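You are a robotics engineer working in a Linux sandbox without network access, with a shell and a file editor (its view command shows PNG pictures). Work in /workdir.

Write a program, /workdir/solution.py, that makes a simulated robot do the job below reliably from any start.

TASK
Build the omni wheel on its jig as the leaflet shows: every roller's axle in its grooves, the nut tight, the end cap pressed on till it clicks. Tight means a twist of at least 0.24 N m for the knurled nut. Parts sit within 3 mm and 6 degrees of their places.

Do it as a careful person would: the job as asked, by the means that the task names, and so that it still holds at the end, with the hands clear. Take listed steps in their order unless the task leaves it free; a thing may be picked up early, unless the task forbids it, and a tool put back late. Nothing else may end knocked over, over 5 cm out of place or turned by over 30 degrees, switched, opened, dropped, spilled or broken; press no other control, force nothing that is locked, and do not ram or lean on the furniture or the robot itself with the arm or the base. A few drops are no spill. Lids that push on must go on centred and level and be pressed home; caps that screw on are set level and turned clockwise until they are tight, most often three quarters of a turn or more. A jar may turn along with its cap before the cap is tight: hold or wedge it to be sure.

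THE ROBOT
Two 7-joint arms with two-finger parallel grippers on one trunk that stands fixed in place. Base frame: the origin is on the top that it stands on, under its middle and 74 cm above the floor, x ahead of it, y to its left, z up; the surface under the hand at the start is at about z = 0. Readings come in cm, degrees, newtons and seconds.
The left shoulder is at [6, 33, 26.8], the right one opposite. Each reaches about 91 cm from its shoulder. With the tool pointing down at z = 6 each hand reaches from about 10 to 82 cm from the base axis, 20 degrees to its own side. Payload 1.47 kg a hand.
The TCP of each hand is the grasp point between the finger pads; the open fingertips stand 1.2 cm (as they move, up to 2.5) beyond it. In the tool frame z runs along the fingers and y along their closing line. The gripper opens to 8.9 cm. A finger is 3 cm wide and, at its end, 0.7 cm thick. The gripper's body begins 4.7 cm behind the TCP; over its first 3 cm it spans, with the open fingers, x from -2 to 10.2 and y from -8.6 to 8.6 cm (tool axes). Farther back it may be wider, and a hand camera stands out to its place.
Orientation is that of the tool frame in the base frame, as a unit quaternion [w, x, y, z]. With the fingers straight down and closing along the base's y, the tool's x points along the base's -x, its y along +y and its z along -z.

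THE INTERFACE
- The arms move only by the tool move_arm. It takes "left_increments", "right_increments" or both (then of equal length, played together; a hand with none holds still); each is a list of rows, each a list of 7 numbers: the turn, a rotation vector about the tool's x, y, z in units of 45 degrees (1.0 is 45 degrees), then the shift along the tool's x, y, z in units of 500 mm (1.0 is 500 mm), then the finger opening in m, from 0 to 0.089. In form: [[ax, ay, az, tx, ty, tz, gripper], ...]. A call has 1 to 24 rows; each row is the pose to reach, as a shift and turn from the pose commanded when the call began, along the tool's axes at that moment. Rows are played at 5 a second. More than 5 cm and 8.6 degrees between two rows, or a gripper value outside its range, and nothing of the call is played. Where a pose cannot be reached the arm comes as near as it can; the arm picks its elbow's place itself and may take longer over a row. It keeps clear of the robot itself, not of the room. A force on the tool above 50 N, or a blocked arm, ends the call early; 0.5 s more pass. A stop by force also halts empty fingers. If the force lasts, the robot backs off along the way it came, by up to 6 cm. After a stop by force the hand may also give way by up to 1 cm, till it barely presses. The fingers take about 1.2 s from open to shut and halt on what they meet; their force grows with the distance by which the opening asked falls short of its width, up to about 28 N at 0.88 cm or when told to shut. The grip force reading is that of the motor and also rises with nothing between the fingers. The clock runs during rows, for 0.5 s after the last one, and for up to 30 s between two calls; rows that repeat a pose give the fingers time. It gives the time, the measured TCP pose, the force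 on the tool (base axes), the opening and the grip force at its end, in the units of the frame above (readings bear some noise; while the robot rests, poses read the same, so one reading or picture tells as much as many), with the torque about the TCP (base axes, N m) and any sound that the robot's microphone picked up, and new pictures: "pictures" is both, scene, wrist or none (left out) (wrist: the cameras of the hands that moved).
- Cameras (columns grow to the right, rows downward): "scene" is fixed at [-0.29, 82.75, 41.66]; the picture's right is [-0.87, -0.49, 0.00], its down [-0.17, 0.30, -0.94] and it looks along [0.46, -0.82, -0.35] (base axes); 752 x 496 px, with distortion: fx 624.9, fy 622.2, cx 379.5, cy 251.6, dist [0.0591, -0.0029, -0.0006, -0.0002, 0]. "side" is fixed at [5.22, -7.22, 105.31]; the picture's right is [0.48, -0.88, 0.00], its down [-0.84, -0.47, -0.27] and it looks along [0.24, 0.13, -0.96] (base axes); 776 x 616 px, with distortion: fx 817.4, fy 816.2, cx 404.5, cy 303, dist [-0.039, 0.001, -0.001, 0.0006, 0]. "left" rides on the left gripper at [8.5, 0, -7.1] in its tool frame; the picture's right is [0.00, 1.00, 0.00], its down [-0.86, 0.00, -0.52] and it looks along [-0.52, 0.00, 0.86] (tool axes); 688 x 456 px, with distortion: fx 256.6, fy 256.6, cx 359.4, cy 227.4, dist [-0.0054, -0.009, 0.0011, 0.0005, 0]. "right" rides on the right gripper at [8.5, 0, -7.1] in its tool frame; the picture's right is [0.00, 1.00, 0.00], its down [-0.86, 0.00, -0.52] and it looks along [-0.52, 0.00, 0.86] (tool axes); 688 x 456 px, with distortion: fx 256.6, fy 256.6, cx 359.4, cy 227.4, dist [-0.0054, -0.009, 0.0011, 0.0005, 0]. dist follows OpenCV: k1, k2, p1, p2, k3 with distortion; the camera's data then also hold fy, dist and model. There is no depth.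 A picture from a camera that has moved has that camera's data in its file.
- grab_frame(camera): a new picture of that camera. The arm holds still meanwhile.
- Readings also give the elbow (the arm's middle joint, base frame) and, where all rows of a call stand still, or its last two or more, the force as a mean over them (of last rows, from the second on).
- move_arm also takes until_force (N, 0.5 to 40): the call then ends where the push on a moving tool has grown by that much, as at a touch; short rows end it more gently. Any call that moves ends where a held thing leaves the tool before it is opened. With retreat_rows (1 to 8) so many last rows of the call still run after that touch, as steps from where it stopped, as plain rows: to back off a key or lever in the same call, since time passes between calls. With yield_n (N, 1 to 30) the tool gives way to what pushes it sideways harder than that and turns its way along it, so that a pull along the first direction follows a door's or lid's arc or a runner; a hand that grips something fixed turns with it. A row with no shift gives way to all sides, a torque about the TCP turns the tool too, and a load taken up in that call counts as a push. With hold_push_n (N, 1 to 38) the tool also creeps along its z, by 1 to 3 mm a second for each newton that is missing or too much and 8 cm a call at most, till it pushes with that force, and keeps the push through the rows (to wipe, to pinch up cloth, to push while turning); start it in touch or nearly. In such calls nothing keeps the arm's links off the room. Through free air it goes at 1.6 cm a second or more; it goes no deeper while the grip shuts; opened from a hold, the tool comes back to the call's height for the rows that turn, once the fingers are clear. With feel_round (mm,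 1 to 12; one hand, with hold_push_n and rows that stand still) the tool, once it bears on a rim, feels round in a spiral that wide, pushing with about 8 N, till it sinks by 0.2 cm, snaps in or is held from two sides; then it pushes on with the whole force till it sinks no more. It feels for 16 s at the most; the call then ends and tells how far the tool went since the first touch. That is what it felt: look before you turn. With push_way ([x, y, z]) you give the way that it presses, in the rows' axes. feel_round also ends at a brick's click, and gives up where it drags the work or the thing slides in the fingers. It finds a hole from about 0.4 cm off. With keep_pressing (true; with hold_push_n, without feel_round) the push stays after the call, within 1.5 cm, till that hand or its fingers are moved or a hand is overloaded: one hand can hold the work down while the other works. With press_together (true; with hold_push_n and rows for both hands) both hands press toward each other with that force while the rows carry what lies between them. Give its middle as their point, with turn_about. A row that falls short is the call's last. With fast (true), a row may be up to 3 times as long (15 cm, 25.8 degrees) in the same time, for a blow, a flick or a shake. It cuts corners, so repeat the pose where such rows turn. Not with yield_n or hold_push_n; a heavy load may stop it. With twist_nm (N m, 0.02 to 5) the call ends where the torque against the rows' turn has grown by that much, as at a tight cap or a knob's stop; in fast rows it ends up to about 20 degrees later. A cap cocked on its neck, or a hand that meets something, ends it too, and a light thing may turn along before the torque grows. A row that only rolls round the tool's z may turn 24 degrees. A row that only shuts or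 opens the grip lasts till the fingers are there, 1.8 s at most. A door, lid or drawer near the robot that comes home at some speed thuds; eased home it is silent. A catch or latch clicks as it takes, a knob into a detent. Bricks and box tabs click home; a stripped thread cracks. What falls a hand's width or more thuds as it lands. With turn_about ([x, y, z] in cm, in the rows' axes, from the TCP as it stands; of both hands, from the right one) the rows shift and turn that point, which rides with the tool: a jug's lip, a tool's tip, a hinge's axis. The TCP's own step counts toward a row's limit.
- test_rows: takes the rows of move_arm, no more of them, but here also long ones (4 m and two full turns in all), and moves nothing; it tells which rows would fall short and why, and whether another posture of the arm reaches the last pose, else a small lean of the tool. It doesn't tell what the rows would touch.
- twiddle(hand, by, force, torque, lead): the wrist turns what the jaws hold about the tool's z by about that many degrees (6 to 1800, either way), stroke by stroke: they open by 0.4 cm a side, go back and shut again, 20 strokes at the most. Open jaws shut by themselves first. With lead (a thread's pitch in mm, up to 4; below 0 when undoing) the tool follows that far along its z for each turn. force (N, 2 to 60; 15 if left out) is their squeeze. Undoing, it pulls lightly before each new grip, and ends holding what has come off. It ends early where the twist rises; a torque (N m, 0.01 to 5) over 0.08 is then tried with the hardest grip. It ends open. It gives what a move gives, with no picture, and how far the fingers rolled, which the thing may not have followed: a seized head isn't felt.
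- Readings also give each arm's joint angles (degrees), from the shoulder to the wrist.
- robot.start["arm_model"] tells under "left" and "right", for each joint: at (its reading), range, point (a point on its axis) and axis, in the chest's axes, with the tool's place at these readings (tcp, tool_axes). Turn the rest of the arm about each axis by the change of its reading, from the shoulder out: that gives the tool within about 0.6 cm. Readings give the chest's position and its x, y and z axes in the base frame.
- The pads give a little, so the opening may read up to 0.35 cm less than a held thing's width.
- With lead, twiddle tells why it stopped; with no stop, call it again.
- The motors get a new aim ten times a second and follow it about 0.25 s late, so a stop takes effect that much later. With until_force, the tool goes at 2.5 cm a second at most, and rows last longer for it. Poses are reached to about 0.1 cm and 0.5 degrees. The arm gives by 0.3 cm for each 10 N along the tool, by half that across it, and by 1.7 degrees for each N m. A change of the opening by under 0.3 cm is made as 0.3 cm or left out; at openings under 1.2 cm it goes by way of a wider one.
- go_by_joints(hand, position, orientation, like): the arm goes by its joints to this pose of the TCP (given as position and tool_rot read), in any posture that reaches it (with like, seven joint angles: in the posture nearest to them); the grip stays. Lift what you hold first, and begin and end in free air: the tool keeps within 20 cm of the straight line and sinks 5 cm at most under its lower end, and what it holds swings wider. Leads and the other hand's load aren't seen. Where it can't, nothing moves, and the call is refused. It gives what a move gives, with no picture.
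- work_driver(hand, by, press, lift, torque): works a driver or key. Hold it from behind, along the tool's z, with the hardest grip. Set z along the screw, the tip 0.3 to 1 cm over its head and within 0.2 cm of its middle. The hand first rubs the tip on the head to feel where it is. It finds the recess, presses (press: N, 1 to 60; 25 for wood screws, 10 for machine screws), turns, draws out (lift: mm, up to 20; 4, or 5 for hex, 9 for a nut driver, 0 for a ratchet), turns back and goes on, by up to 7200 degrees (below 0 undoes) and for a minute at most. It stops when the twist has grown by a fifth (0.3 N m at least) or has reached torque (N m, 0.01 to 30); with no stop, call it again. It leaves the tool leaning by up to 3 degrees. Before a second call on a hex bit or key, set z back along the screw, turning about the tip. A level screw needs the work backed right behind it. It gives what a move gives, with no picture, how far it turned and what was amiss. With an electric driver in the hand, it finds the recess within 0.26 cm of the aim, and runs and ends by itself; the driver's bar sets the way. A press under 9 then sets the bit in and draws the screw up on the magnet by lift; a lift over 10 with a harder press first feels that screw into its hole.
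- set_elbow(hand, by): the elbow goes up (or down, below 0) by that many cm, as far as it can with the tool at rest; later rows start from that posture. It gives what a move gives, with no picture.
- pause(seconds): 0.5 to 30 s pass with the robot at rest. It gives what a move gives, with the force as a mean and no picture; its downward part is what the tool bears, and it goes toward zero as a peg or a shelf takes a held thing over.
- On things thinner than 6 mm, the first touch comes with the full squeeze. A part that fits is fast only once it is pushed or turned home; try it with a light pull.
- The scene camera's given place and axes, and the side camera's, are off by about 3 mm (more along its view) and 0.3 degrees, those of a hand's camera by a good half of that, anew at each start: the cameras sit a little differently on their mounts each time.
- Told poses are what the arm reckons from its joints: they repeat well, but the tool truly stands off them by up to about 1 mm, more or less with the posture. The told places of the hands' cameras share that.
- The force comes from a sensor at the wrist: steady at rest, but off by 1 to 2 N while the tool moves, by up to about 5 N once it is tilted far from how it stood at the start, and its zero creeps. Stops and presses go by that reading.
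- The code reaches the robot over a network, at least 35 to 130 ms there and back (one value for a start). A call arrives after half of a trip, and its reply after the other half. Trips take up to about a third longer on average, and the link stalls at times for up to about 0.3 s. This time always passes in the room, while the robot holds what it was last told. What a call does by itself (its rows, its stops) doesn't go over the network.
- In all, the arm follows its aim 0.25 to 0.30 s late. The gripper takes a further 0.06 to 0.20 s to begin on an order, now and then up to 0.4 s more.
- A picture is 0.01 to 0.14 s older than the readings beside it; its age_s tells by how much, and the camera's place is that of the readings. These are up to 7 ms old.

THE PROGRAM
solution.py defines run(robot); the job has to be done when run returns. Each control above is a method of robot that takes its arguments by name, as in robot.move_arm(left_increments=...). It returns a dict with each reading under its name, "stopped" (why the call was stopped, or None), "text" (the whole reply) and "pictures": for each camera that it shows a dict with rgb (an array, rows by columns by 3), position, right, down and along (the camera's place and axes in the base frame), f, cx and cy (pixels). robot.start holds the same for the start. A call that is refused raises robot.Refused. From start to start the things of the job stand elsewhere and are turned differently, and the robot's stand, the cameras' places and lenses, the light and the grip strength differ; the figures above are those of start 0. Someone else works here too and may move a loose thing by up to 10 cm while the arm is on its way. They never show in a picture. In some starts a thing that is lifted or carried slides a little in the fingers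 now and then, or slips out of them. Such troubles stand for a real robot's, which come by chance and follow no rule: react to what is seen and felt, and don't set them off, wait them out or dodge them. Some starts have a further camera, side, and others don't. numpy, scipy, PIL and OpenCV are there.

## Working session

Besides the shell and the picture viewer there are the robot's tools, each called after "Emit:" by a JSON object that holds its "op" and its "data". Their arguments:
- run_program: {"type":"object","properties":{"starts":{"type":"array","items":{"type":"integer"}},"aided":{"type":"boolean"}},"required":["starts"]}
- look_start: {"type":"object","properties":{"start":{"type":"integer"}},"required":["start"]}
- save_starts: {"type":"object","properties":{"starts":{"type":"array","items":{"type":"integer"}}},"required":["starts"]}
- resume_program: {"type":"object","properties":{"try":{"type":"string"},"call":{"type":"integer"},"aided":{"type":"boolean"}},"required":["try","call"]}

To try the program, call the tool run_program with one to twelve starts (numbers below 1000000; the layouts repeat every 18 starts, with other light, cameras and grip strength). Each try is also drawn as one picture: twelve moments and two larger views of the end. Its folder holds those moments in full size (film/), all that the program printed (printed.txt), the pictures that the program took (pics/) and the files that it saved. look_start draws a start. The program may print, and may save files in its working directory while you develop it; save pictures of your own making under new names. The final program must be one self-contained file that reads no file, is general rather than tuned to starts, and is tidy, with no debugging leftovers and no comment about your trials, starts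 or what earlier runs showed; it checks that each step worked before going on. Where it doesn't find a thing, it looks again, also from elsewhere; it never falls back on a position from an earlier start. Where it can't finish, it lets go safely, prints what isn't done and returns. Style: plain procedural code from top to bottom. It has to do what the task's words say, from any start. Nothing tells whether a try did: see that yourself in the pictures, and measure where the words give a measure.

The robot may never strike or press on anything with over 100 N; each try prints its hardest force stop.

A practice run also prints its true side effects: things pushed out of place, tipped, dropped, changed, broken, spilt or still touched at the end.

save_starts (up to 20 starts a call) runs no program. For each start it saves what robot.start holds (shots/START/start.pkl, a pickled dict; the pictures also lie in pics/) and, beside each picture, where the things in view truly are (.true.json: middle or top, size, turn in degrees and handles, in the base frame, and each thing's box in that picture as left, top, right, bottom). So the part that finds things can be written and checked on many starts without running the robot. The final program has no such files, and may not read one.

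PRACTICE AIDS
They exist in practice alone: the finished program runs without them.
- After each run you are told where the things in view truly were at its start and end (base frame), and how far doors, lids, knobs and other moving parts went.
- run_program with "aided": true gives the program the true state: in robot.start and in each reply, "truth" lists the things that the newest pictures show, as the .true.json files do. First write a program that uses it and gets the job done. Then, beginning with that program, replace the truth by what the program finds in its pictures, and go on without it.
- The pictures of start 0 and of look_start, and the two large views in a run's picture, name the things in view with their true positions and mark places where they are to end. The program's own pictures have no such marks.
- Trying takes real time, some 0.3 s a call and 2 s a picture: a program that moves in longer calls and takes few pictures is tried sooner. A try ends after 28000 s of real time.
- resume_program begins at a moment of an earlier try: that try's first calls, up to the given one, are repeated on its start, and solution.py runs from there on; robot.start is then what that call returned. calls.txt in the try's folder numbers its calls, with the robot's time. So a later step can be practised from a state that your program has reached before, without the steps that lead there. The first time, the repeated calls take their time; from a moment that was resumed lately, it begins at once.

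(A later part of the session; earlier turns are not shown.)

View /workdir/pics/a.png

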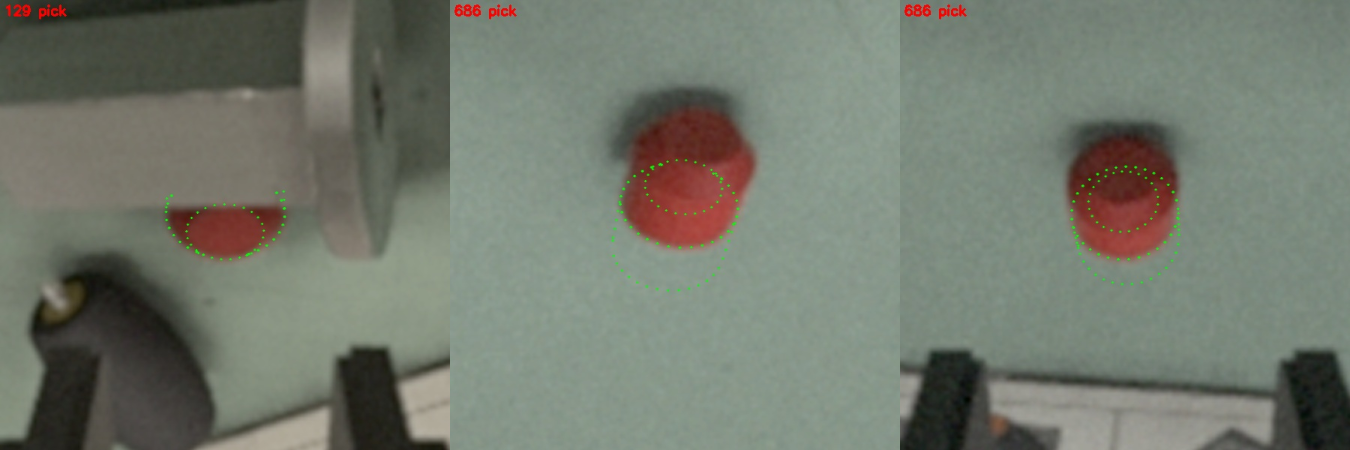

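```bash
cd /workdir && ls && wc -l src/*.py && ls /tmp/src_bak* -d && diff -r src /tmp/src_bak8 | head -200
```

```text
__pycache__
dev
pics
runs
shots
solution.py
src
start0
   87 src/a_base.py
  166 src/b_shapes.py
  278 src/c_arms.py
  103 src/d_camera.py
  270 src/e_fit.py
  155 src/f_survey.py
  402 src/g_pick.py
  174 src/h_place.py
  115 src/i_finish.py
  110 src/z_run.py
 1860 total
/tmp/src_bak1
/tmp/src_bak2
/tmp/src_bak3
/tmp/src_bak4
/tmp/src_bak5
/tmp/src_bak6
/tmp/src_bak7
/tmp/src_bak8
diff -r src/b_shapes.py /tmp/src_bak8/b_shapes.py
50c50
<     "cap": [([(1.09, 0), (1.09, 1.16)], 0.63), ([(1.09, 1.16), (0.7, 1.59)], 0)],
---
>     "cap": [([(1.09, 0), (1.09, 1.16)], 0), ([(1.09, 1.16), (0.7, 1.59)], 0)],
diff -r src/e_fit.py /tmp/src_bak8/e_fit.py
199,202d198
< def on_side(thing):
<     return abs(thing["pose"][2, 2]) < 0.7
< 
< 
209c205
<         copy, heading = {**thing, "pose": T}, yaw_of(T @ pose(pitch=-90 * on_side(thing)))
---
>         copy, heading = {**thing, "pose": T}, yaw_of(T @ pose(pitch=-90 * toppled(thing)))
225c221
<     elif on_side(thing):
---
>     elif toppled(thing):
238,240c234,235
<         aloft = start[2, 3] > 1.2 + 0.6 * toppled(thing)
<         if len(views) > 1 and kind in GRIPS and (best[0] < 0.6 or aloft):  # it may lean on something
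<             slack, doubt = [0.5, 0.5, 0.6, 8, 8, 8], 0.15 * (not aloft)
---
>         if len(views) > 1 and kind in GRIPS and (best[0] < 0.6 or start[2, 3] > 1.2):  # it may lean on something
>             slack, doubt = [0.5, 0.5, 0.6, 8, 8, 8], 0.15 * (start[2, 3] < 1.2)
242,249c237,238
<             leaning = (-1, best[1])
<             for lift_by in (0.4, 0, 0, 0):
<                 earlier, centre = leaning[0], leaning[1] @ middle
<                 starts = [nudged(centre, [0, 0, lift_by * any(tilt), *tilt, 0]) @ inv(middle) for tilt in tilts]
<                 leaning = best_of([leaning] + [trial(T, slack, doubt) for T in starts])
<                 if not max(0.2, earlier + 0.02) < leaning[0] < 0.6:
<                     break
<                 tilts = [(0, 0), *circle(9, 6)]
---
>             leaning = best_of(trial(nudged(best[1] @ middle, [0, 0, 0.4 * any(tilt), *tilt, 0]) @ inv(middle), slack, doubt)
>                               for tilt in tilts)
253,268d241
< 
< 
< def find_way_up(thing, views, merit):
<     """A nut or cap that has fallen may lie any way up. Fits the best way and tells how well the views agree."""
<     kind, start, others = thing["kind"], thing["pose"], [t for t in THINGS if t is not thing]
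<     half, trials = shape(kind)["high"][2] / 2 - 0.05, [(merit - 0.05, start)]
<     x, y, z = put(start, [0, 0, half])
<     ways = [(yaw_of(start), 0, half), (yaw_of(start) + 180, 180, half)]
<     ways += [(yaw, 90, LYING[kind][0]) for yaw in range(0, 360, 30)]
<     for (yaw, tilt, low), turn, slack in itertools.product(ways, (0, 15)[:1 + (kind == "nut")], (0, 0.5)):
<         trial = {**thing, "pose": pose([x, y, z if slack else low], yaw, tilt) @ pose([0, 0, -half], turn)}
<         fit([[trial]], views, [0.5, 0.5, slack, 0, 0, 10], others)
<         trials.append((agreement(trial, views, others) - slack / 10, trial["pose"]))
<     alike = 0.04 * (kind == "nut")  # its two faces look alike
<     merit, thing["pose"] = max(trials, key=lambda t: t[0] + alike * t[1][:3, 2] @ start[:3, 2])
<     return merit
diff -r src/f_survey.py /tmp/src_bak8/f_survey.py
59c59
<             finds += [{**thing, "score": max(thing["score"], merit + 0.1) * merit}] * is_seen(thing, merit)
---
>             finds += [{**thing, "score": thing["score"] * merit}] * is_seen(thing, merit)
diff -r src/g_pick.py /tmp/src_bak8/g_pick.py
93c93
<     kind, roller = thing["kind"], thing["kind"] == "roller"
---
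>     roller = thing["kind"] == "roller"
95c95
<     if roller or (kind in LYING and on_side(thing)):
---
>     if roller or (thing["kind"] == "hub" and toppled(thing)):
97c97
<         thing["pose"] = pose(thing["pose"][:3, 3], heading, 90 * (not roller) - rise) @ pose(yaw=-GRIPS[kind][3][0])
---
>         thing["pose"] = pose(thing["pose"][:3, 3], heading, 90 * (not roller) - rise)
186c186
<         if merit > 0.7:
---
>         if merit > 0.65:
188,189d187
<     if thing["kind"] in ("nut", "cap") and (merit < 0.75 or thing["pose"][2, 3] > 0.1):
<         merit = find_way_up(thing, views, merit)
282,283c280
<     from_wheel = norm(spots[:, :2] - finished_wheel()["pose"][:2, 3], axis=1)
<     cost += 3 * np.maximum(0, (19 if thing["pose"][2, 2] < -0.7 else 14.5) - from_wheel) ** 2
---
>     cost += 3 * np.maximum(0, 14.5 - norm(spots[:, :2] - finished_wheel()["pose"][:2, 3], axis=1)) ** 2
361c358
<     shift = shifts[np.argmax(np.minimum(gaps, 12).sum(1) * (gaps.min(1) > 0.2))]
---
>     shift = shifts[np.argmax(np.minimum(gaps, 5).sum(1) * (gaps.min(1) > 0.2))]
```

```bash
cd /workdir && cat src/a_base.py src/b_shapes.py src/c_arms.py
```

```text
"""Builds the omni wheel on its jig. Lengths are in cm, angles in degrees, poses are 4 x 4 matrices."""
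import functools
import itertools
import math

import cv2
import numpy as np
from numpy.linalg import inv, norm
from scipy.spatial import cKDTree
from scipy.spatial.transform import Rotation

HANDS = ("left", "right")
DOWN = np.diag([-1.0, 1.0, -1.0, 1.0])  # fingers down, camera looking along x
NOW = {}     # the robot, its newest readings, and for each hand its opening and what it holds
ARM = {}     # kinematics of each arm
MOUNT = {}   # pose of each hand's camera in its tool frame
ROOM = {}    # the wall on the right and the leaflet
THINGS = []  # what has been found: kind, pose, and whether it is built in
TRIED = []   # grips that have been tried: hand and tool pose


# ---------------------------------------------------------------- poses

def pose(place=(0, 0, 0), yaw=0, pitch=0, roll=0):
    T = np.eye(4)
    T[:3, :3] = Rotation.from_euler("ZYX", [yaw, pitch, roll], degrees=True).as_matrix()
    T[:3, 3] = place
    return T


def put(T, points):
    return np.asarray(points) @ T[:3, :3].T + T[:3, 3]


def nudged(T, step, axes=np.eye(3)):
    """T shifted by step[:3] and turned about its own origin by step[3:], both along the given axes."""
    step = np.r_[step, np.zeros(6 - len(step))]
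    out = T.copy()
    out[:3, 3] += axes @ step[:3]
    out[:3, :3] = Rotation.from_rotvec(axes @ step[3:], degrees=True).as_matrix() @ T[:3, :3]
    return out


def raised(T, height):
    return nudged(T, [0, 0, height])


def step_between(A, B, axes=np.eye(3)):
    """The step that nudges A into B."""
    turn = Rotation.from_matrix(B[:3, :3] @ A[:3, :3].T).as_rotvec(degrees=True)
    return np.r_[axes.T @ (B[:3, 3] - A[:3, 3]), axes.T @ turn]


def yaw_of(T):
    return math.degrees(math.atan2(T[1, 0], T[0, 0]))


def tool(hand):
    T = pose(NOW["reply"][hand + "_position"] + NOW[hand]["offset"])
    T[:3, :3] = Rotation.from_quat(np.roll(NOW["reply"][hand + "_tool_rot"], -1)).as_matrix()
    return T


def joints(hand):
    return np.array(NOW["reply"][hand + "_joint angles"], float)


def width(hand):
    return NOW["reply"][hand + "_width"]


def other(hand):
    return HANDS[hand == "left"]


def known(kind):
    return [thing for thing in THINGS if thing["kind"] == kind]


def built(kind=None):
    return [thing for thing in THINGS if thing.get("built") and kind in (None, thing["kind"])]


def loose(kind=None):
    return [thing for thing in THINGS if not thing.get("built") and thing["kind"] in ([kind] if kind else GRIPS)]


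# ---------------------------------------------------------------- shapes of the parts and the gripper

CELL = 0.025
SEAT = 4.84  # from the wheel's axis to a roller's axle


def circle(radius, count=48):
    angle = np.arange(count) * 2 * np.pi / count
    return np.c_[np.cos(angle), np.sin(angle)] * np.reshape(radius, (-1, 1))


def oblong(x, y, offset=(0, 0)):
    return np.array([[x, y], [-x, y], [-x, -y], [x, -y]]) + offset


def star(yaw, grooves=False):
    """Outline of a spider's layer with a notch for a roller toward yaw."""
    groove = [(4.6, 2.42), (4.6, 3.06), (5.07, 3.06), (5.07, 2.42)] * grooves
    half = np.array([(1.99, 1.1), (3.39, 2.42), *groove, (5.38, 2.42), (5.38, 3.09)])
    arm = np.vstack([half, [(4.3, 4.3)], half[::-1, ::-1]])
    return np.vstack([arm @ pose(yaw=yaw + 90 * k)[:2, :2].T for k in range(4)])


def spider(low, high, yaw, grooves=False):
    hole, floor = oblong(1.14, 1.14), high - 0.39 * grooves
    return [(star(yaw), low, floor, hole)] + [(star(yaw, True), floor, high, hole)] * grooves


def barrel(z):
    return 1.39 - 0.48 * (z / 2.33) ** 2


# Each thing as flat slabs (outline, bottom, top, hole) and turned pieces (radius against height, bore).
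SLABS = {
    "jig": [(oblong(5.37, 5.37), 0, 0.81, None), (oblong(0.44, 0.44), 2.75, 4.15, None)],
    "hub": [(oblong(1.085, 1.085), 0.58, 5.89, None)],
    "inner spider": spider(0, 1.65, 0, True),
    "middle spider": spider(0, 1.27, 0) + spider(1.27, 2.92, 45, True),
    "outer spider": spider(0, 0.9, 45),
    "nut": [(circle([1.77, 1.58] * 12, 24), 0, 1.39, circle(0.61, 24))],
    "rest": [(oblong(2.5, 0.8), 0, 1.0, None)],
    "tray": [(oblong(9.2, 3.2), 0, 0.3, None)] + [(oblong(9.2, 0.4, (0, y)), 0.3, 2.2, None) for y in (-2.8, 2.8)],
}
TURNED = {
    "jig": [([(2.2, 0.81), (2.2, 2.75)], 0)],
    "hub": [([(2.3, 0), (2.3, 0.58)], 0), ([(0.5, 5.89), (0.5, 9.06)], 0)],
    "washer": [([(1.9, 0), (1.9, 0.4)], 0.64)],
    "rest": [([(0.5, 1.0), (0.5, 1.7)], 0)],
    "wheel": [([(6.3, 3.3), (6.3, 9.2)], 0), ([(1.8, 9.2), (1.8, 12.2)], 0)],
    "cap": [([(1.09, 0), (1.09, 1.16)], 0.63), ([(1.09, 1.16), (0.7, 1.59)], 0)],
    "roller": [([(barrel(z), z) for z in np.linspace(-2.33, 2.33, 15)], 0),
               ([(0.15, -3.0), (0.15, -2.33)], 0), ([(0.15, 2.33), (0.15, 3.0)], 0)],
}


def line_points(a, b):
    count = max(1, int(norm(b - a) / 0.2))
    points = a + ((np.arange(count) + 0.5) / count)[:, None] * (b - a)
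    return np.c_[points, np.tile((b - a) / norm(b - a), (count, 1))]


def solid_at(model, points):
    cell = np.clip((points - model["low"]) / CELL + 0.5, 0, model["last"]).astype(np.intp)
    return (model["plan"][cell[..., 1], cell[..., 0]] & model["levels"][cell[..., 2]]) > 0


@functools.cache
def shape(kind):
    """A thing's volume, its sharp edges (point and direction), its round flanks and points all over its skin."""
    slabs, edges, flanks = list(SLABS.get(kind, [])), [], []
    rims = [(loop, z) for border, low, high, hole in slabs for loop in (border, hole) for z in (low, high)]
    for border, low, high, hole in slabs:
        for corner in [*border, *(hole if hole is not None and len(hole) == 4 else [])]:
            edges.append(line_points(np.r_[corner, low], np.r_[corner, high]))
    for profile, bore in TURNED.get(kind, []):
        hole = circle(bore, 24) if bore else None
        rims += [(loop, z) for r, z in (profile[0], profile[-1]) for loop in (circle(r, int(10 + 22 * r)), hole)]
        for (r0, z0), (r1, z1) in itertools.pairwise(profile):
            slabs.append((circle(min(r0, r1)), z0, z1, hole))
            side = line_points(np.array([r0, z0]), np.array([r1, z1]))
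            flanks += [(r, z, (r1 - r0) / (z1 - z0)) for r, z in side[:, :2]]
    corners = np.array([(*p, z) for border, low, high, _ in slabs for p in border for z in (low, high)])
    model = {"low": corners.min(0) - 0.1, "high": corners.max(0) + 0.1, "flanks": np.reshape(flanks, (-1, 3)),
             "frame": pose(pitch=90 * (kind == "roller"))}
    size = np.ceil((model["high"] - model["low"]) / CELL).astype(int)
    model.update(last=size - 1, plan=np.zeros(size[1::-1], np.uint32), levels=np.zeros(size[2], np.uint32))
    heights = model["low"][2] + CELL * np.arange(size[2])
    for bit, (border, low, high, hole) in enumerate(slabs):
        loops = [np.round((loop - model["low"][:2]) / CELL).astype(np.int32)
                 for loop in (border, hole) if loop is not None]
        mask = cv2.erode(cv2.fillPoly(np.zeros(size[1::-1], np.uint8), loops, 1), np.ones((3, 3)))
        model["plan"] |= mask.astype(np.uint32) << bit
        model["levels"] |= ((heights > low - 0.001) & (heights < high + 0.001)).astype(np.uint32) << bit
    level = np.vstack([line_points(np.r_[a, z], np.r_[b, z]) for loop, z in rims if loop is not None
                       for a, b in zip(loop, np.roll(loop, -1, 0))])
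    across = np.cross(level[:, 3:], [0, 0, 0.09])
    around = sum(solid_at(model, level[:, :3] + s * across + [0, 0, up]) for s in (-1, 1) for up in (-0.09, 0.09))
    model["edges"] = np.vstack(edges + [level[(around % 2 == 1) | (kind in ("roller", "cap"))]])
    grid = np.stack(np.meshgrid(*[np.arange(a + 0.16, b, 0.22) for a, b in zip(model["low"], model["high"])]), -1)
    grid = grid[solid_at(model, grid)]
    buried = np.all([solid_at(model, grid + d) for d in 0.23 * np.r_[np.eye(3), -np.eye(3)]], 0)
    model["skin"] = np.random.default_rng(0).permutation(np.vstack([grid[~buried], model["edges"][:, :3]]))
    return model


def skin(thing):
    model = shape(thing["kind"])
    return put(thing["pose"] @ model["frame"], model["skin"])


def outline(kind, T, eye):
    """Points and directions of the edges that the thing may show to this eye."""
    model = shape(kind)
    T = T @ model["frame"]
    eye, (r, z, slope), edges = put(inv(T), eye), model["flanks"].T, [model["edges"]]
    spread = (r + slope * (eye[2] - z)) / max(1e-6, norm(eye[:2]))
    for side in (1, -1):
        angle = math.atan2(eye[1], eye[0]) + side * np.arccos(np.clip(spread, -1, 1))
        points = np.c_[r * np.cos(angle), r * np.sin(angle), z]
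        along = np.cross(np.c_[np.cos(angle), np.sin(angle), -slope], points - eye)
        edges.append(np.c_[points, along / norm(along, axis=1)[:, None]][abs(spread) < 1])
    edges = np.vstack(edges)
    if kind in ("washer", "hub"):  # steel mirrors what is around it, which wipes out the edges at its foot
        on_flange = (edges[:, 2] <= 0.8) & (norm(edges[:, :2], axis=1) <= 1.6) & (kind == "hub")
        edges = edges[(edges[:, 2] > 0.39) & ~on_flange]
    return put(T, edges[:, :3]), edges[:, 3:] @ T[:3, :3].T


def crossing(points, eye, low, high):
    """Where the sight lines from points (0) to the eye (1) enter and leave a box."""
    ray = eye - points + 1e-9
    a, b = (low - points) / ray, (high - points) / ray
    return np.maximum(np.minimum(a, b).max(-1), 0), np.minimum(np.maximum(a, b).min(-1), 1)


def hides(kind, T, points, eye):
    model = shape(kind)
    back = inv(T @ model["frame"])
    points, eye = put(back, points), put(back, eye)
    enter, leave = crossing(points, eye, model["low"], model["high"])
    enter = np.maximum(enter, 0.06 / norm(eye - points, axis=1))
    hidden = leave > enter
    share = enter[hidden, None] + (leave - enter)[hidden, None] * np.linspace(0, 1, 40) ** 1.5
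    hidden[hidden] = solid_at(model, points[hidden, None] + share[..., None] * (eye - points[hidden, None])).any(1)
    return hidden


def fingertip(opening):
    """How far the fingertips stand beyond the TCP; they swing on links."""
    return math.sqrt(5.7 ** 2 - (opening / 2 - 0.75) ** 2) - 3.17


def gripper_boxes(opening):
    """The gripper as boxes in the tool frame: their low corners and their high corners."""
    y, z = opening / 2, fingertip(opening)
    knuckle = 5.2 + 0.4 * opening
    half = [(-1.5, y, z - 1.4, 1.5, y + 0.72, z), (-1.5, y, z - 4.6, 1.5, y + 1.3, z - 1.4),
            (-2, 0, -7.5, 2, knuckle, -4.3), (-2.8, 0, -18, 2.8, 5.2, -6.5)]
    for k in range(4):
        out, depth = np.interp([k, k + 1], [0, 4], [y + 1.3, knuckle]), np.interp(k, [0, 4], [z - 3.7, -4.3])
        half.append((-1.7, out[0] - 1.5, -4.3, 1.7, out[1], depth))
    boxes = np.array(half + [(a, -e, c, d, -b, f) for a, b, c, d, e, f in half]
                     + [(6.8, -1.6, -10, 10.3, 1.6, -5.5), (2, -1, -14, 7, 1, -8.5), (-5, -2, -18, -2, 2, -7)])
    return boxes[:, :3], boxes[:, 3:]


# ---------------------------------------------------------------- arms

# Balls that enclose the right arm (the left is its mirror): link, place from the shoulder at zero angles, radius.
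LINK_BALLS = np.array([
    [1, 0, 7, 0, 5.2], [1, 0, 7, 8, 5.2], [1, 0, 3.5, 13, 5], [1, 0, 0, 18, 5], [2, 2, 0, 24, 5],
    [2, 5.25, 0, 29.3, 5.2], [3, 5.25, -8, 29.3, 5.5], [3, 1.5, -7.5, 35, 5.2], [3, -2.5, -4, 41, 4.8],
    [3, -2.5, 0, 46, 4.5], [4, -2.5, -1, 52, 4.3], [4, -2.5, -5, 58, 4], [4, -2.5, -6, 63.5, 4.3],
    [5, -2.5, 0, 63.5, 4.3], [5, -10.1, 0, 62, 4.5], [5, -10.1, 0, 68, 4.3]])
TOOL_BALLS = np.array([[0, 0, -14, 4.3], [0, 0, -8.5, 4], [8.7, 0, -8, 2.3], [5.5, 0, -10.5, 1.5],
                       [-3.5, 0, -10, 2.3], [0, 4.5, -6, 2.2], [0, -4.5, -6, 2.2], [0, 0, 0, 2.5]])
RADII = np.r_[LINK_BALLS[:, 4], TOOL_BALLS[:, 3]]
BERTH = np.r_[np.full(len(RADII) - 3, 2.4), 3.9, 3.9, 2.4]  # what the robot keeps between these and its other arm
HIGH = 20   # height of the TCP at which a hand and its load pass over everything on the table
REAR = -24  # the elbows stay ahead of this x
MAST = (-0.6, 0)  # foot of the robot's camera mast
BOARD = np.array([-0.81, 0, 0.587])  # the way that the leaflet faces


def load_arms(start):
    chest, axes = np.array(start["chest position"], float), np.array(start["chest axes"], float).T
    for hand, told in start["arm_model"].items():
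        axis = np.array(told["axis"]) @ axes.T
        ARM[hand] = {"at": np.array(told["at"]), "range": np.array(told["range"]).T,
                     "point": np.array(told["point"]) @ axes.T + chest, "axis": axis / norm(axis, axis=1)[:, None],
                     "tcp": axes @ told["tcp"] + chest, "tool": axes @ np.array(told["tool_axes"]).T}
        point, axis, tcp, R, _ = [part[0] for part in forward(hand, np.zeros((1, 7)))]
        ARM[hand].update(at=np.zeros(7), point=point, axis=axis, tcp=tcp, tool=R,
                         balls=point[0] + LINK_BALLS[:, 1:4] * [1, 1 if hand == "right" else -1, 1])


def forward(hand, q):
    """Joint points, joint axes, TCP, tool axes and link turns for the postures q (n x 7)."""
    arm, n = ARM[hand], len(q)
    R, shift = np.tile(np.eye(3), (n, 1, 1)), np.zeros((n, 3))
    points, axes, turns = np.empty((n, 7, 3)), np.empty((n, 7, 3)), np.empty((n, 7, 3, 3))
    angles = np.radians(q - arm["at"])[..., None, None]
    for i, (point, (x, y, z)) in enumerate(zip(arm["point"], arm["axis"])):
        points[:, i], axes[:, i] = R @ point + shift, R @ arm["axis"][i]
        K = np.array([[0, -z, y], [z, 0, -x], [-y, x, 0]])
        R = turns[:, i] = R @ (np.eye(3) + np.sin(angles[:, i]) * K + (1 - np.cos(angles[:, i])) * (K @ K))
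        shift = points[:, i] - R @ point
    return points, axes, R @ arm["tcp"] + shift, R @ arm["tool"], turns


def reach(hand, q, T, rounds):
    """Moves the postures q by the least joint motion to the tool pose T; also tells which got there."""
    for _ in range(rounds):
        points, axes, tcp, R, _ = forward(hand, q)
        miss = np.c_[(T[:3, 3] - tcp) / 30, Rotation.from_matrix(T[:3, :3] @ R.transpose(0, 2, 1)).as_rotvec()]
        J = np.concatenate([np.cross(axes, tcp[:, None] - points) / 30, axes], 2)
        dq = np.degrees(J @ np.linalg.solve(J.transpose(0, 2, 1) @ J + 1e-3 * np.eye(6), miss[..., None]))[..., 0]
        q = np.clip(q + dq * np.minimum(1, 25 / (abs(dq).max(1, keepdims=True) + 1e-9)), *ARM[hand]["range"])
    return q, norm(miss, axis=1) < 3e-3


def arm_balls(hand, q):
    points, _, tcp, R, turns = forward(hand, q)
    k = LINK_BALLS[:, 0].astype(int)
    links = points[:, k] + np.einsum("nkij,kj->nki", turns[:, k], ARM[hand]["balls"] - ARM[hand]["point"][k])
    return np.concatenate([links, tcp[:, None] + TOOL_BALLS[:, :3] @ R.transpose(0, 2, 1)], 1)


def rod_distance(points, a, b):
    a, along = np.array(a, float), np.subtract(b, a)
    t = np.clip((points - a) @ along / (along @ along), 0, 1)
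    return norm(points - a - t[..., None] * along, axis=-1)


def room_distance(points):
    """Distance of points from the walls, the unseen room behind, the leaflet, and the mast with its foot and plate."""
    local = put(inv(ROOM["leaflet"]), points)
    board = np.maximum.reduce([local @ BOARD, abs(local[..., 1]) - 21, local[..., 2] - 26.5])
    foot = np.maximum(norm(points[..., :2] - MAST, axis=-1) - 5.0, points[..., 2] - 8)
    plate = abs(points - [-3, 0, 9.7]) - [10, 2.5, 1.4]
    return np.minimum.reduce([board, 20.5 - local[..., 0], points[..., 1] - ROOM["wall"], points[..., 0] - REAR, foot,
                              norm(np.maximum(plate, 0), axis=-1) + np.minimum(plate.max(-1), 0),
                              rod_distance(points, [-1, 0, 11], [-19, 0, 80]) - 2.3])


def arm_clearance(hand, q):
    """For each posture, the least gap between the arm and the room, the robot and the parts' height.
    Down among the parts the gripper is left to gripper_gap()."""
    balls, links = arm_balls(hand, q), len(LINK_BALLS)
    gap = room_distance(balls)
    gap[:, links:] += np.where(balls[:, -1:, 2] < HIGH - 3, 6, 1)
    gap[:, :links] = np.minimum(gap[:, :links], balls[:, :links, 2] - 11)
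    for side in HANDS:
        shoulder, k = ARM[side]["point"][0], 8 * (side == hand)
        column = rod_distance(balls, shoulder * [1, 1, 0], shoulder) - 5.2 - BERTH * (side != hand)
        gap[:, k:] = np.minimum(gap, column)[:, k:]
    gap[:, 12:] = np.minimum(gap[:, 12:], (norm(balls[:, 12:, None] - balls[:, None, :4], axis=-1) - RADII[:4]).min(2))
    return (gap - RADII).min(1)


def gap_between_arms(hand, q, q_other):
    distance = norm(arm_balls(hand, q)[:, :, None] - arm_balls(other(hand), q_other[None])[0], axis=-1)
    return (distance - RADII - RADII[:, None] - np.maximum(BERTH, BERTH[:, None])).min((1, 2))


def posture_cost(hand, q):
    low, high = ARM[hand]["range"]
    slack, gap = np.minimum(q - low, high - q) - [0, 0, 0, 6, 0, 0, 0], arm_clearance(hand, q)
    return ((np.maximum(0, 15 - slack) ** 2).sum(1) / 10 + 3 * np.maximum(0, 5 - gap) ** 2
            + 1000 * ((gap < 0.5) | (slack.min(1) < 3)))


def postures(hand, poses):
    """Chains of postures in which the arm follows the poses, best first, with their costs."""
    aim = poses[0][:3, 3] - ARM[hand]["point"][0]
    bearing = math.degrees(math.atan2(aim[1], aim[0])) * (1 if hand == "right" else -1)
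    seeds = [[bearing + turn, raise_by, -turn * k, 130, -0.3 * turn, 70, roll] for turn in range(-100, 101, 20)
             for raise_by, k in ((-20, 1), (20, 1), (-50, 0.7)) for roll in (-100, 100)]
    first, ok = reach(hand, np.array([joints(hand)] + seeds), poses[0], 24)
    chain = [first[ok]]
    if not ok.any():
        return [], np.zeros(0)
    cost = posture_cost(hand, chain[0])
    for T in poses[1:]:
        q, ok = reach(hand, chain[-1], T, 7)
        chain, cost = chain + [q], np.maximum(cost, posture_cost(hand, q) + 1000 * ~ok)
    cost += (abs(chain[0][:, 2]) + abs(chain[0][:, 4])) / 20 + abs(chain[0] - joints(hand)).sum(1) / 60
    order = [i for i in np.argsort(cost) if cost[i] < 1000]
    return np.stack(chain, 1)[order], cost[order]


def call(name, **arguments):
    NOW["reply"] = getattr(NOW["robot"], name)(**arguments)
    NOW["heard"] += "".join(line for line in NOW["reply"]["text"].splitlines() if line.startswith("heard"))
    return NOW["reply"]


def aimed(hand):
    return NOW[hand]["aim"]


def note_aim(hand, T):
    """Keeps the pose that the arm has been sent to: rows count from it, and the measured pose scatters round it."""
    miss = step_between(T, tool(hand))
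    log("      aim", hand, miss) if 0.14 < norm(miss[:3]) else None  # dbg
    NOW[hand]["aim"] = T if norm(miss[:3]) < 0.25 and norm(miss[3:]) < 1.5 else tool(hand)


def move(hand, T, opening=None, step=3.0, turn=7, rest=0, **options):
    """Moves the tool along a straight line to T, or holds it still for None. Tells why it stopped early, if so."""
    if opening is not None:
        NOW[hand]["opening"] = opening
    while True:
        here = aimed(hand)
        way = np.zeros(6) if T is None else step_between(here, T, here[:3, :3])
        count = max(1, math.ceil(max(norm(way[:3]) / step, norm(way[3:]) / turn)))
        shares = np.minimum(1, np.arange(1, count + rest + 1) / count)[:24]
        rows = [[*(way[3:] * s / 45), *(way[:3] * s / 50), NOW[hand]["opening"] / 100] for s in shares]
        reply = call("move_arm", **{hand + "_increments": np.array(rows).tolist()}, **options)
        stopped = reply["stopped"] or ("out of reach" if "out of reach" in reply["text"] else None)
        share = put(inv(here), tool(hand)[:3, 3]) @ way[:3] / (way[:3] @ way[:3] + 1e-9) if stopped else shares[-1]
        on_line = "hold_push_n" not in options and (not stopped or "row's line" in stopped)
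        note_aim(hand, nudged(here, share * way, here[:3, :3]) if on_line else tool(hand))
        if stopped or count <= 24 or norm(step_between(here, tool(hand))) < 1:
            return stopped


def grip(hand, opening):
    move(hand, None, opening, rest=2)


def gap_on_line(hand, T):
    """The least clearance of the arm if the tool goes straight to T."""
    here, q, gaps = aimed(hand), joints(hand)[None], []
    for share in np.linspace(0.2, 1, 5):
        q, ok = reach(hand, q, nudged(here, share * step_between(here, T)), 6)
        gaps.append(arm_clearance(hand, q)[0] - 9 * (not ok[0]))
    return min(gaps)


def lift(hand):
    """Raises the hand to the height for travelling: straight up, or aslant if the arm needs the room."""
    if aimed(hand)[2, 3] < HIGH - 0.5:
        ends = [nudged(above(aimed(hand)), [*shift, 0]) for shift in [(0, 0), *circle(2, 8), *circle(4, 8)]]
        end = next((T for T in ends if gap_on_line(hand, T) > 0), None)
        log("NOTE lift aslant", None if end is None else (end - ends[0])[:2, 3]) if end is not ends[0] else None  # dbg
        move(hand, max(ends, key=lambda T: gap_on_line(hand, T)) if end is None else end)


def way_to(hand, chain):
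    """The postures from the present one to the end of a chain, or None if the room or the parts are in the way."""
    way = joints(hand) + np.linspace(0, 1, 21)[:, None] * (chain[0] - joints(hand))
    gap, heights = arm_clearance(hand, way), forward(hand, way)[2][:, 2]
    if gap.min() > min(1, gap[0] - 0.1, gap[-1] - 0.1) and heights.min() > min(HIGH, heights[0]) - 2.5:
        return np.vstack([way, chain[1:]])
    return None


def clear_of_other(hand, way, q_other):
    gap = gap_between_arms(hand, way, q_other)
    return gap.min() > min(0.5, gap[0] - 0.1) and gap[-1] > 0.5


def swing(hand, T, q):
    if NOW[hand]["thing"] and not holds(hand):
        return False
    try:
        call("go_by_joints", hand=hand, position=(T[:3, 3] - NOW[hand]["offset"]).tolist(), like=q.tolist(),
             orientation=np.roll(Rotation.from_matrix(T[:3, :3]).as_quat(), 1).tolist())
    except NOW["robot"].Refused:
        return False
    note_aim(hand, T)
    return norm(step_between(tool(hand), T)[:3]) < 1


def rest_poses(hand):
    side = 1 if hand == "left" else -1
    return [pose([33, 35 * side, 33]) @ DOWN, pose([30, 33 * side, 66], 0, -40) @ DOWN]


def swing_to(hand, T, passing=None):
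    """Goes by the joints to T in the best posture with a clear way there that also clears the other arm's postures."""
    for chain in postures(hand, [T])[0]:
        if arm_clearance(hand, chain)[0] > 1.5 and (passing is None or clear_of_other(other(hand), passing, chain[0])):
            way = way_to(hand, chain)
            if way is not None and clear_of_other(hand, way, joints(other(hand))) and swing(hand, T, chain[0]):
                return True
    return False


def park(hand, passing=None):
    """Takes a hand out of the way; if postures of the other arm are given, out of their way too."""
    if passing is None and any(norm((tool(hand) - T)[:3, 3]) < 2 for T in rest_poses(hand)):
        return True
    lift(hand)
    for attempt in range(3 if passing is None else 1):
        log("park: no way", hand, attempt, joints(hand)) if attempt else None  # dbg
        if attempt == 2:
            move(hand, above_middle(hand))
        if attempt > 0:
            swing_to(hand, aimed(hand))
        if any(swing_to(hand, T, passing) for T in rest_poses(hand)):
            return True
    return False


def above(T):
    return raised(T, max(0, HIGH - T[2, 3]))


def above_middle(hand):
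    """The tool as it is turned now, high over the middle of the table."""
    return nudged(tool(hand), [28, 0, 28] - tool(hand)[:3, 3])


def travel(hand, *poses):
    """Brings the tool over the table to above the first pose, ready to go on through all of them."""
    poses = [above(poses[0]), *poses]
    if not len(postures(hand, poses)[0]):
        return False
    park(other(hand))
    lift(hand)
    for detour in (None, rest_poses(hand)[0], pose([30, 0, 30]) @ DOWN):
        if NOW[hand]["thing"] and not holds(hand):
            break
        if detour is not None:
            log("travel: detour", hand, joints(hand))  # dbg
            if not go_over(hand, [detour]):
                continue
        if go_over(hand, poses):
            return True
    return False


def go_over(hand, poses):
    """Goes by the joints to the first pose, in a posture that suits the others too; the other arm makes room."""
    ways = [way for chain in postures(hand, poses)[0][:25] for way in [way_to(hand, chain)] if way is not None]
    clear = [way for way in ways if clear_of_other(hand, way, joints(other(hand)))]
    if any(swing(hand, poses[0], way[20]) for way in clear[:4]):
        return True
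    log("go over: making room", hand, len(ways), len(clear))  # dbg
    return any(park(other(hand), way) and swing(hand, poses[0], way[20]) for way in ways[:5])
```

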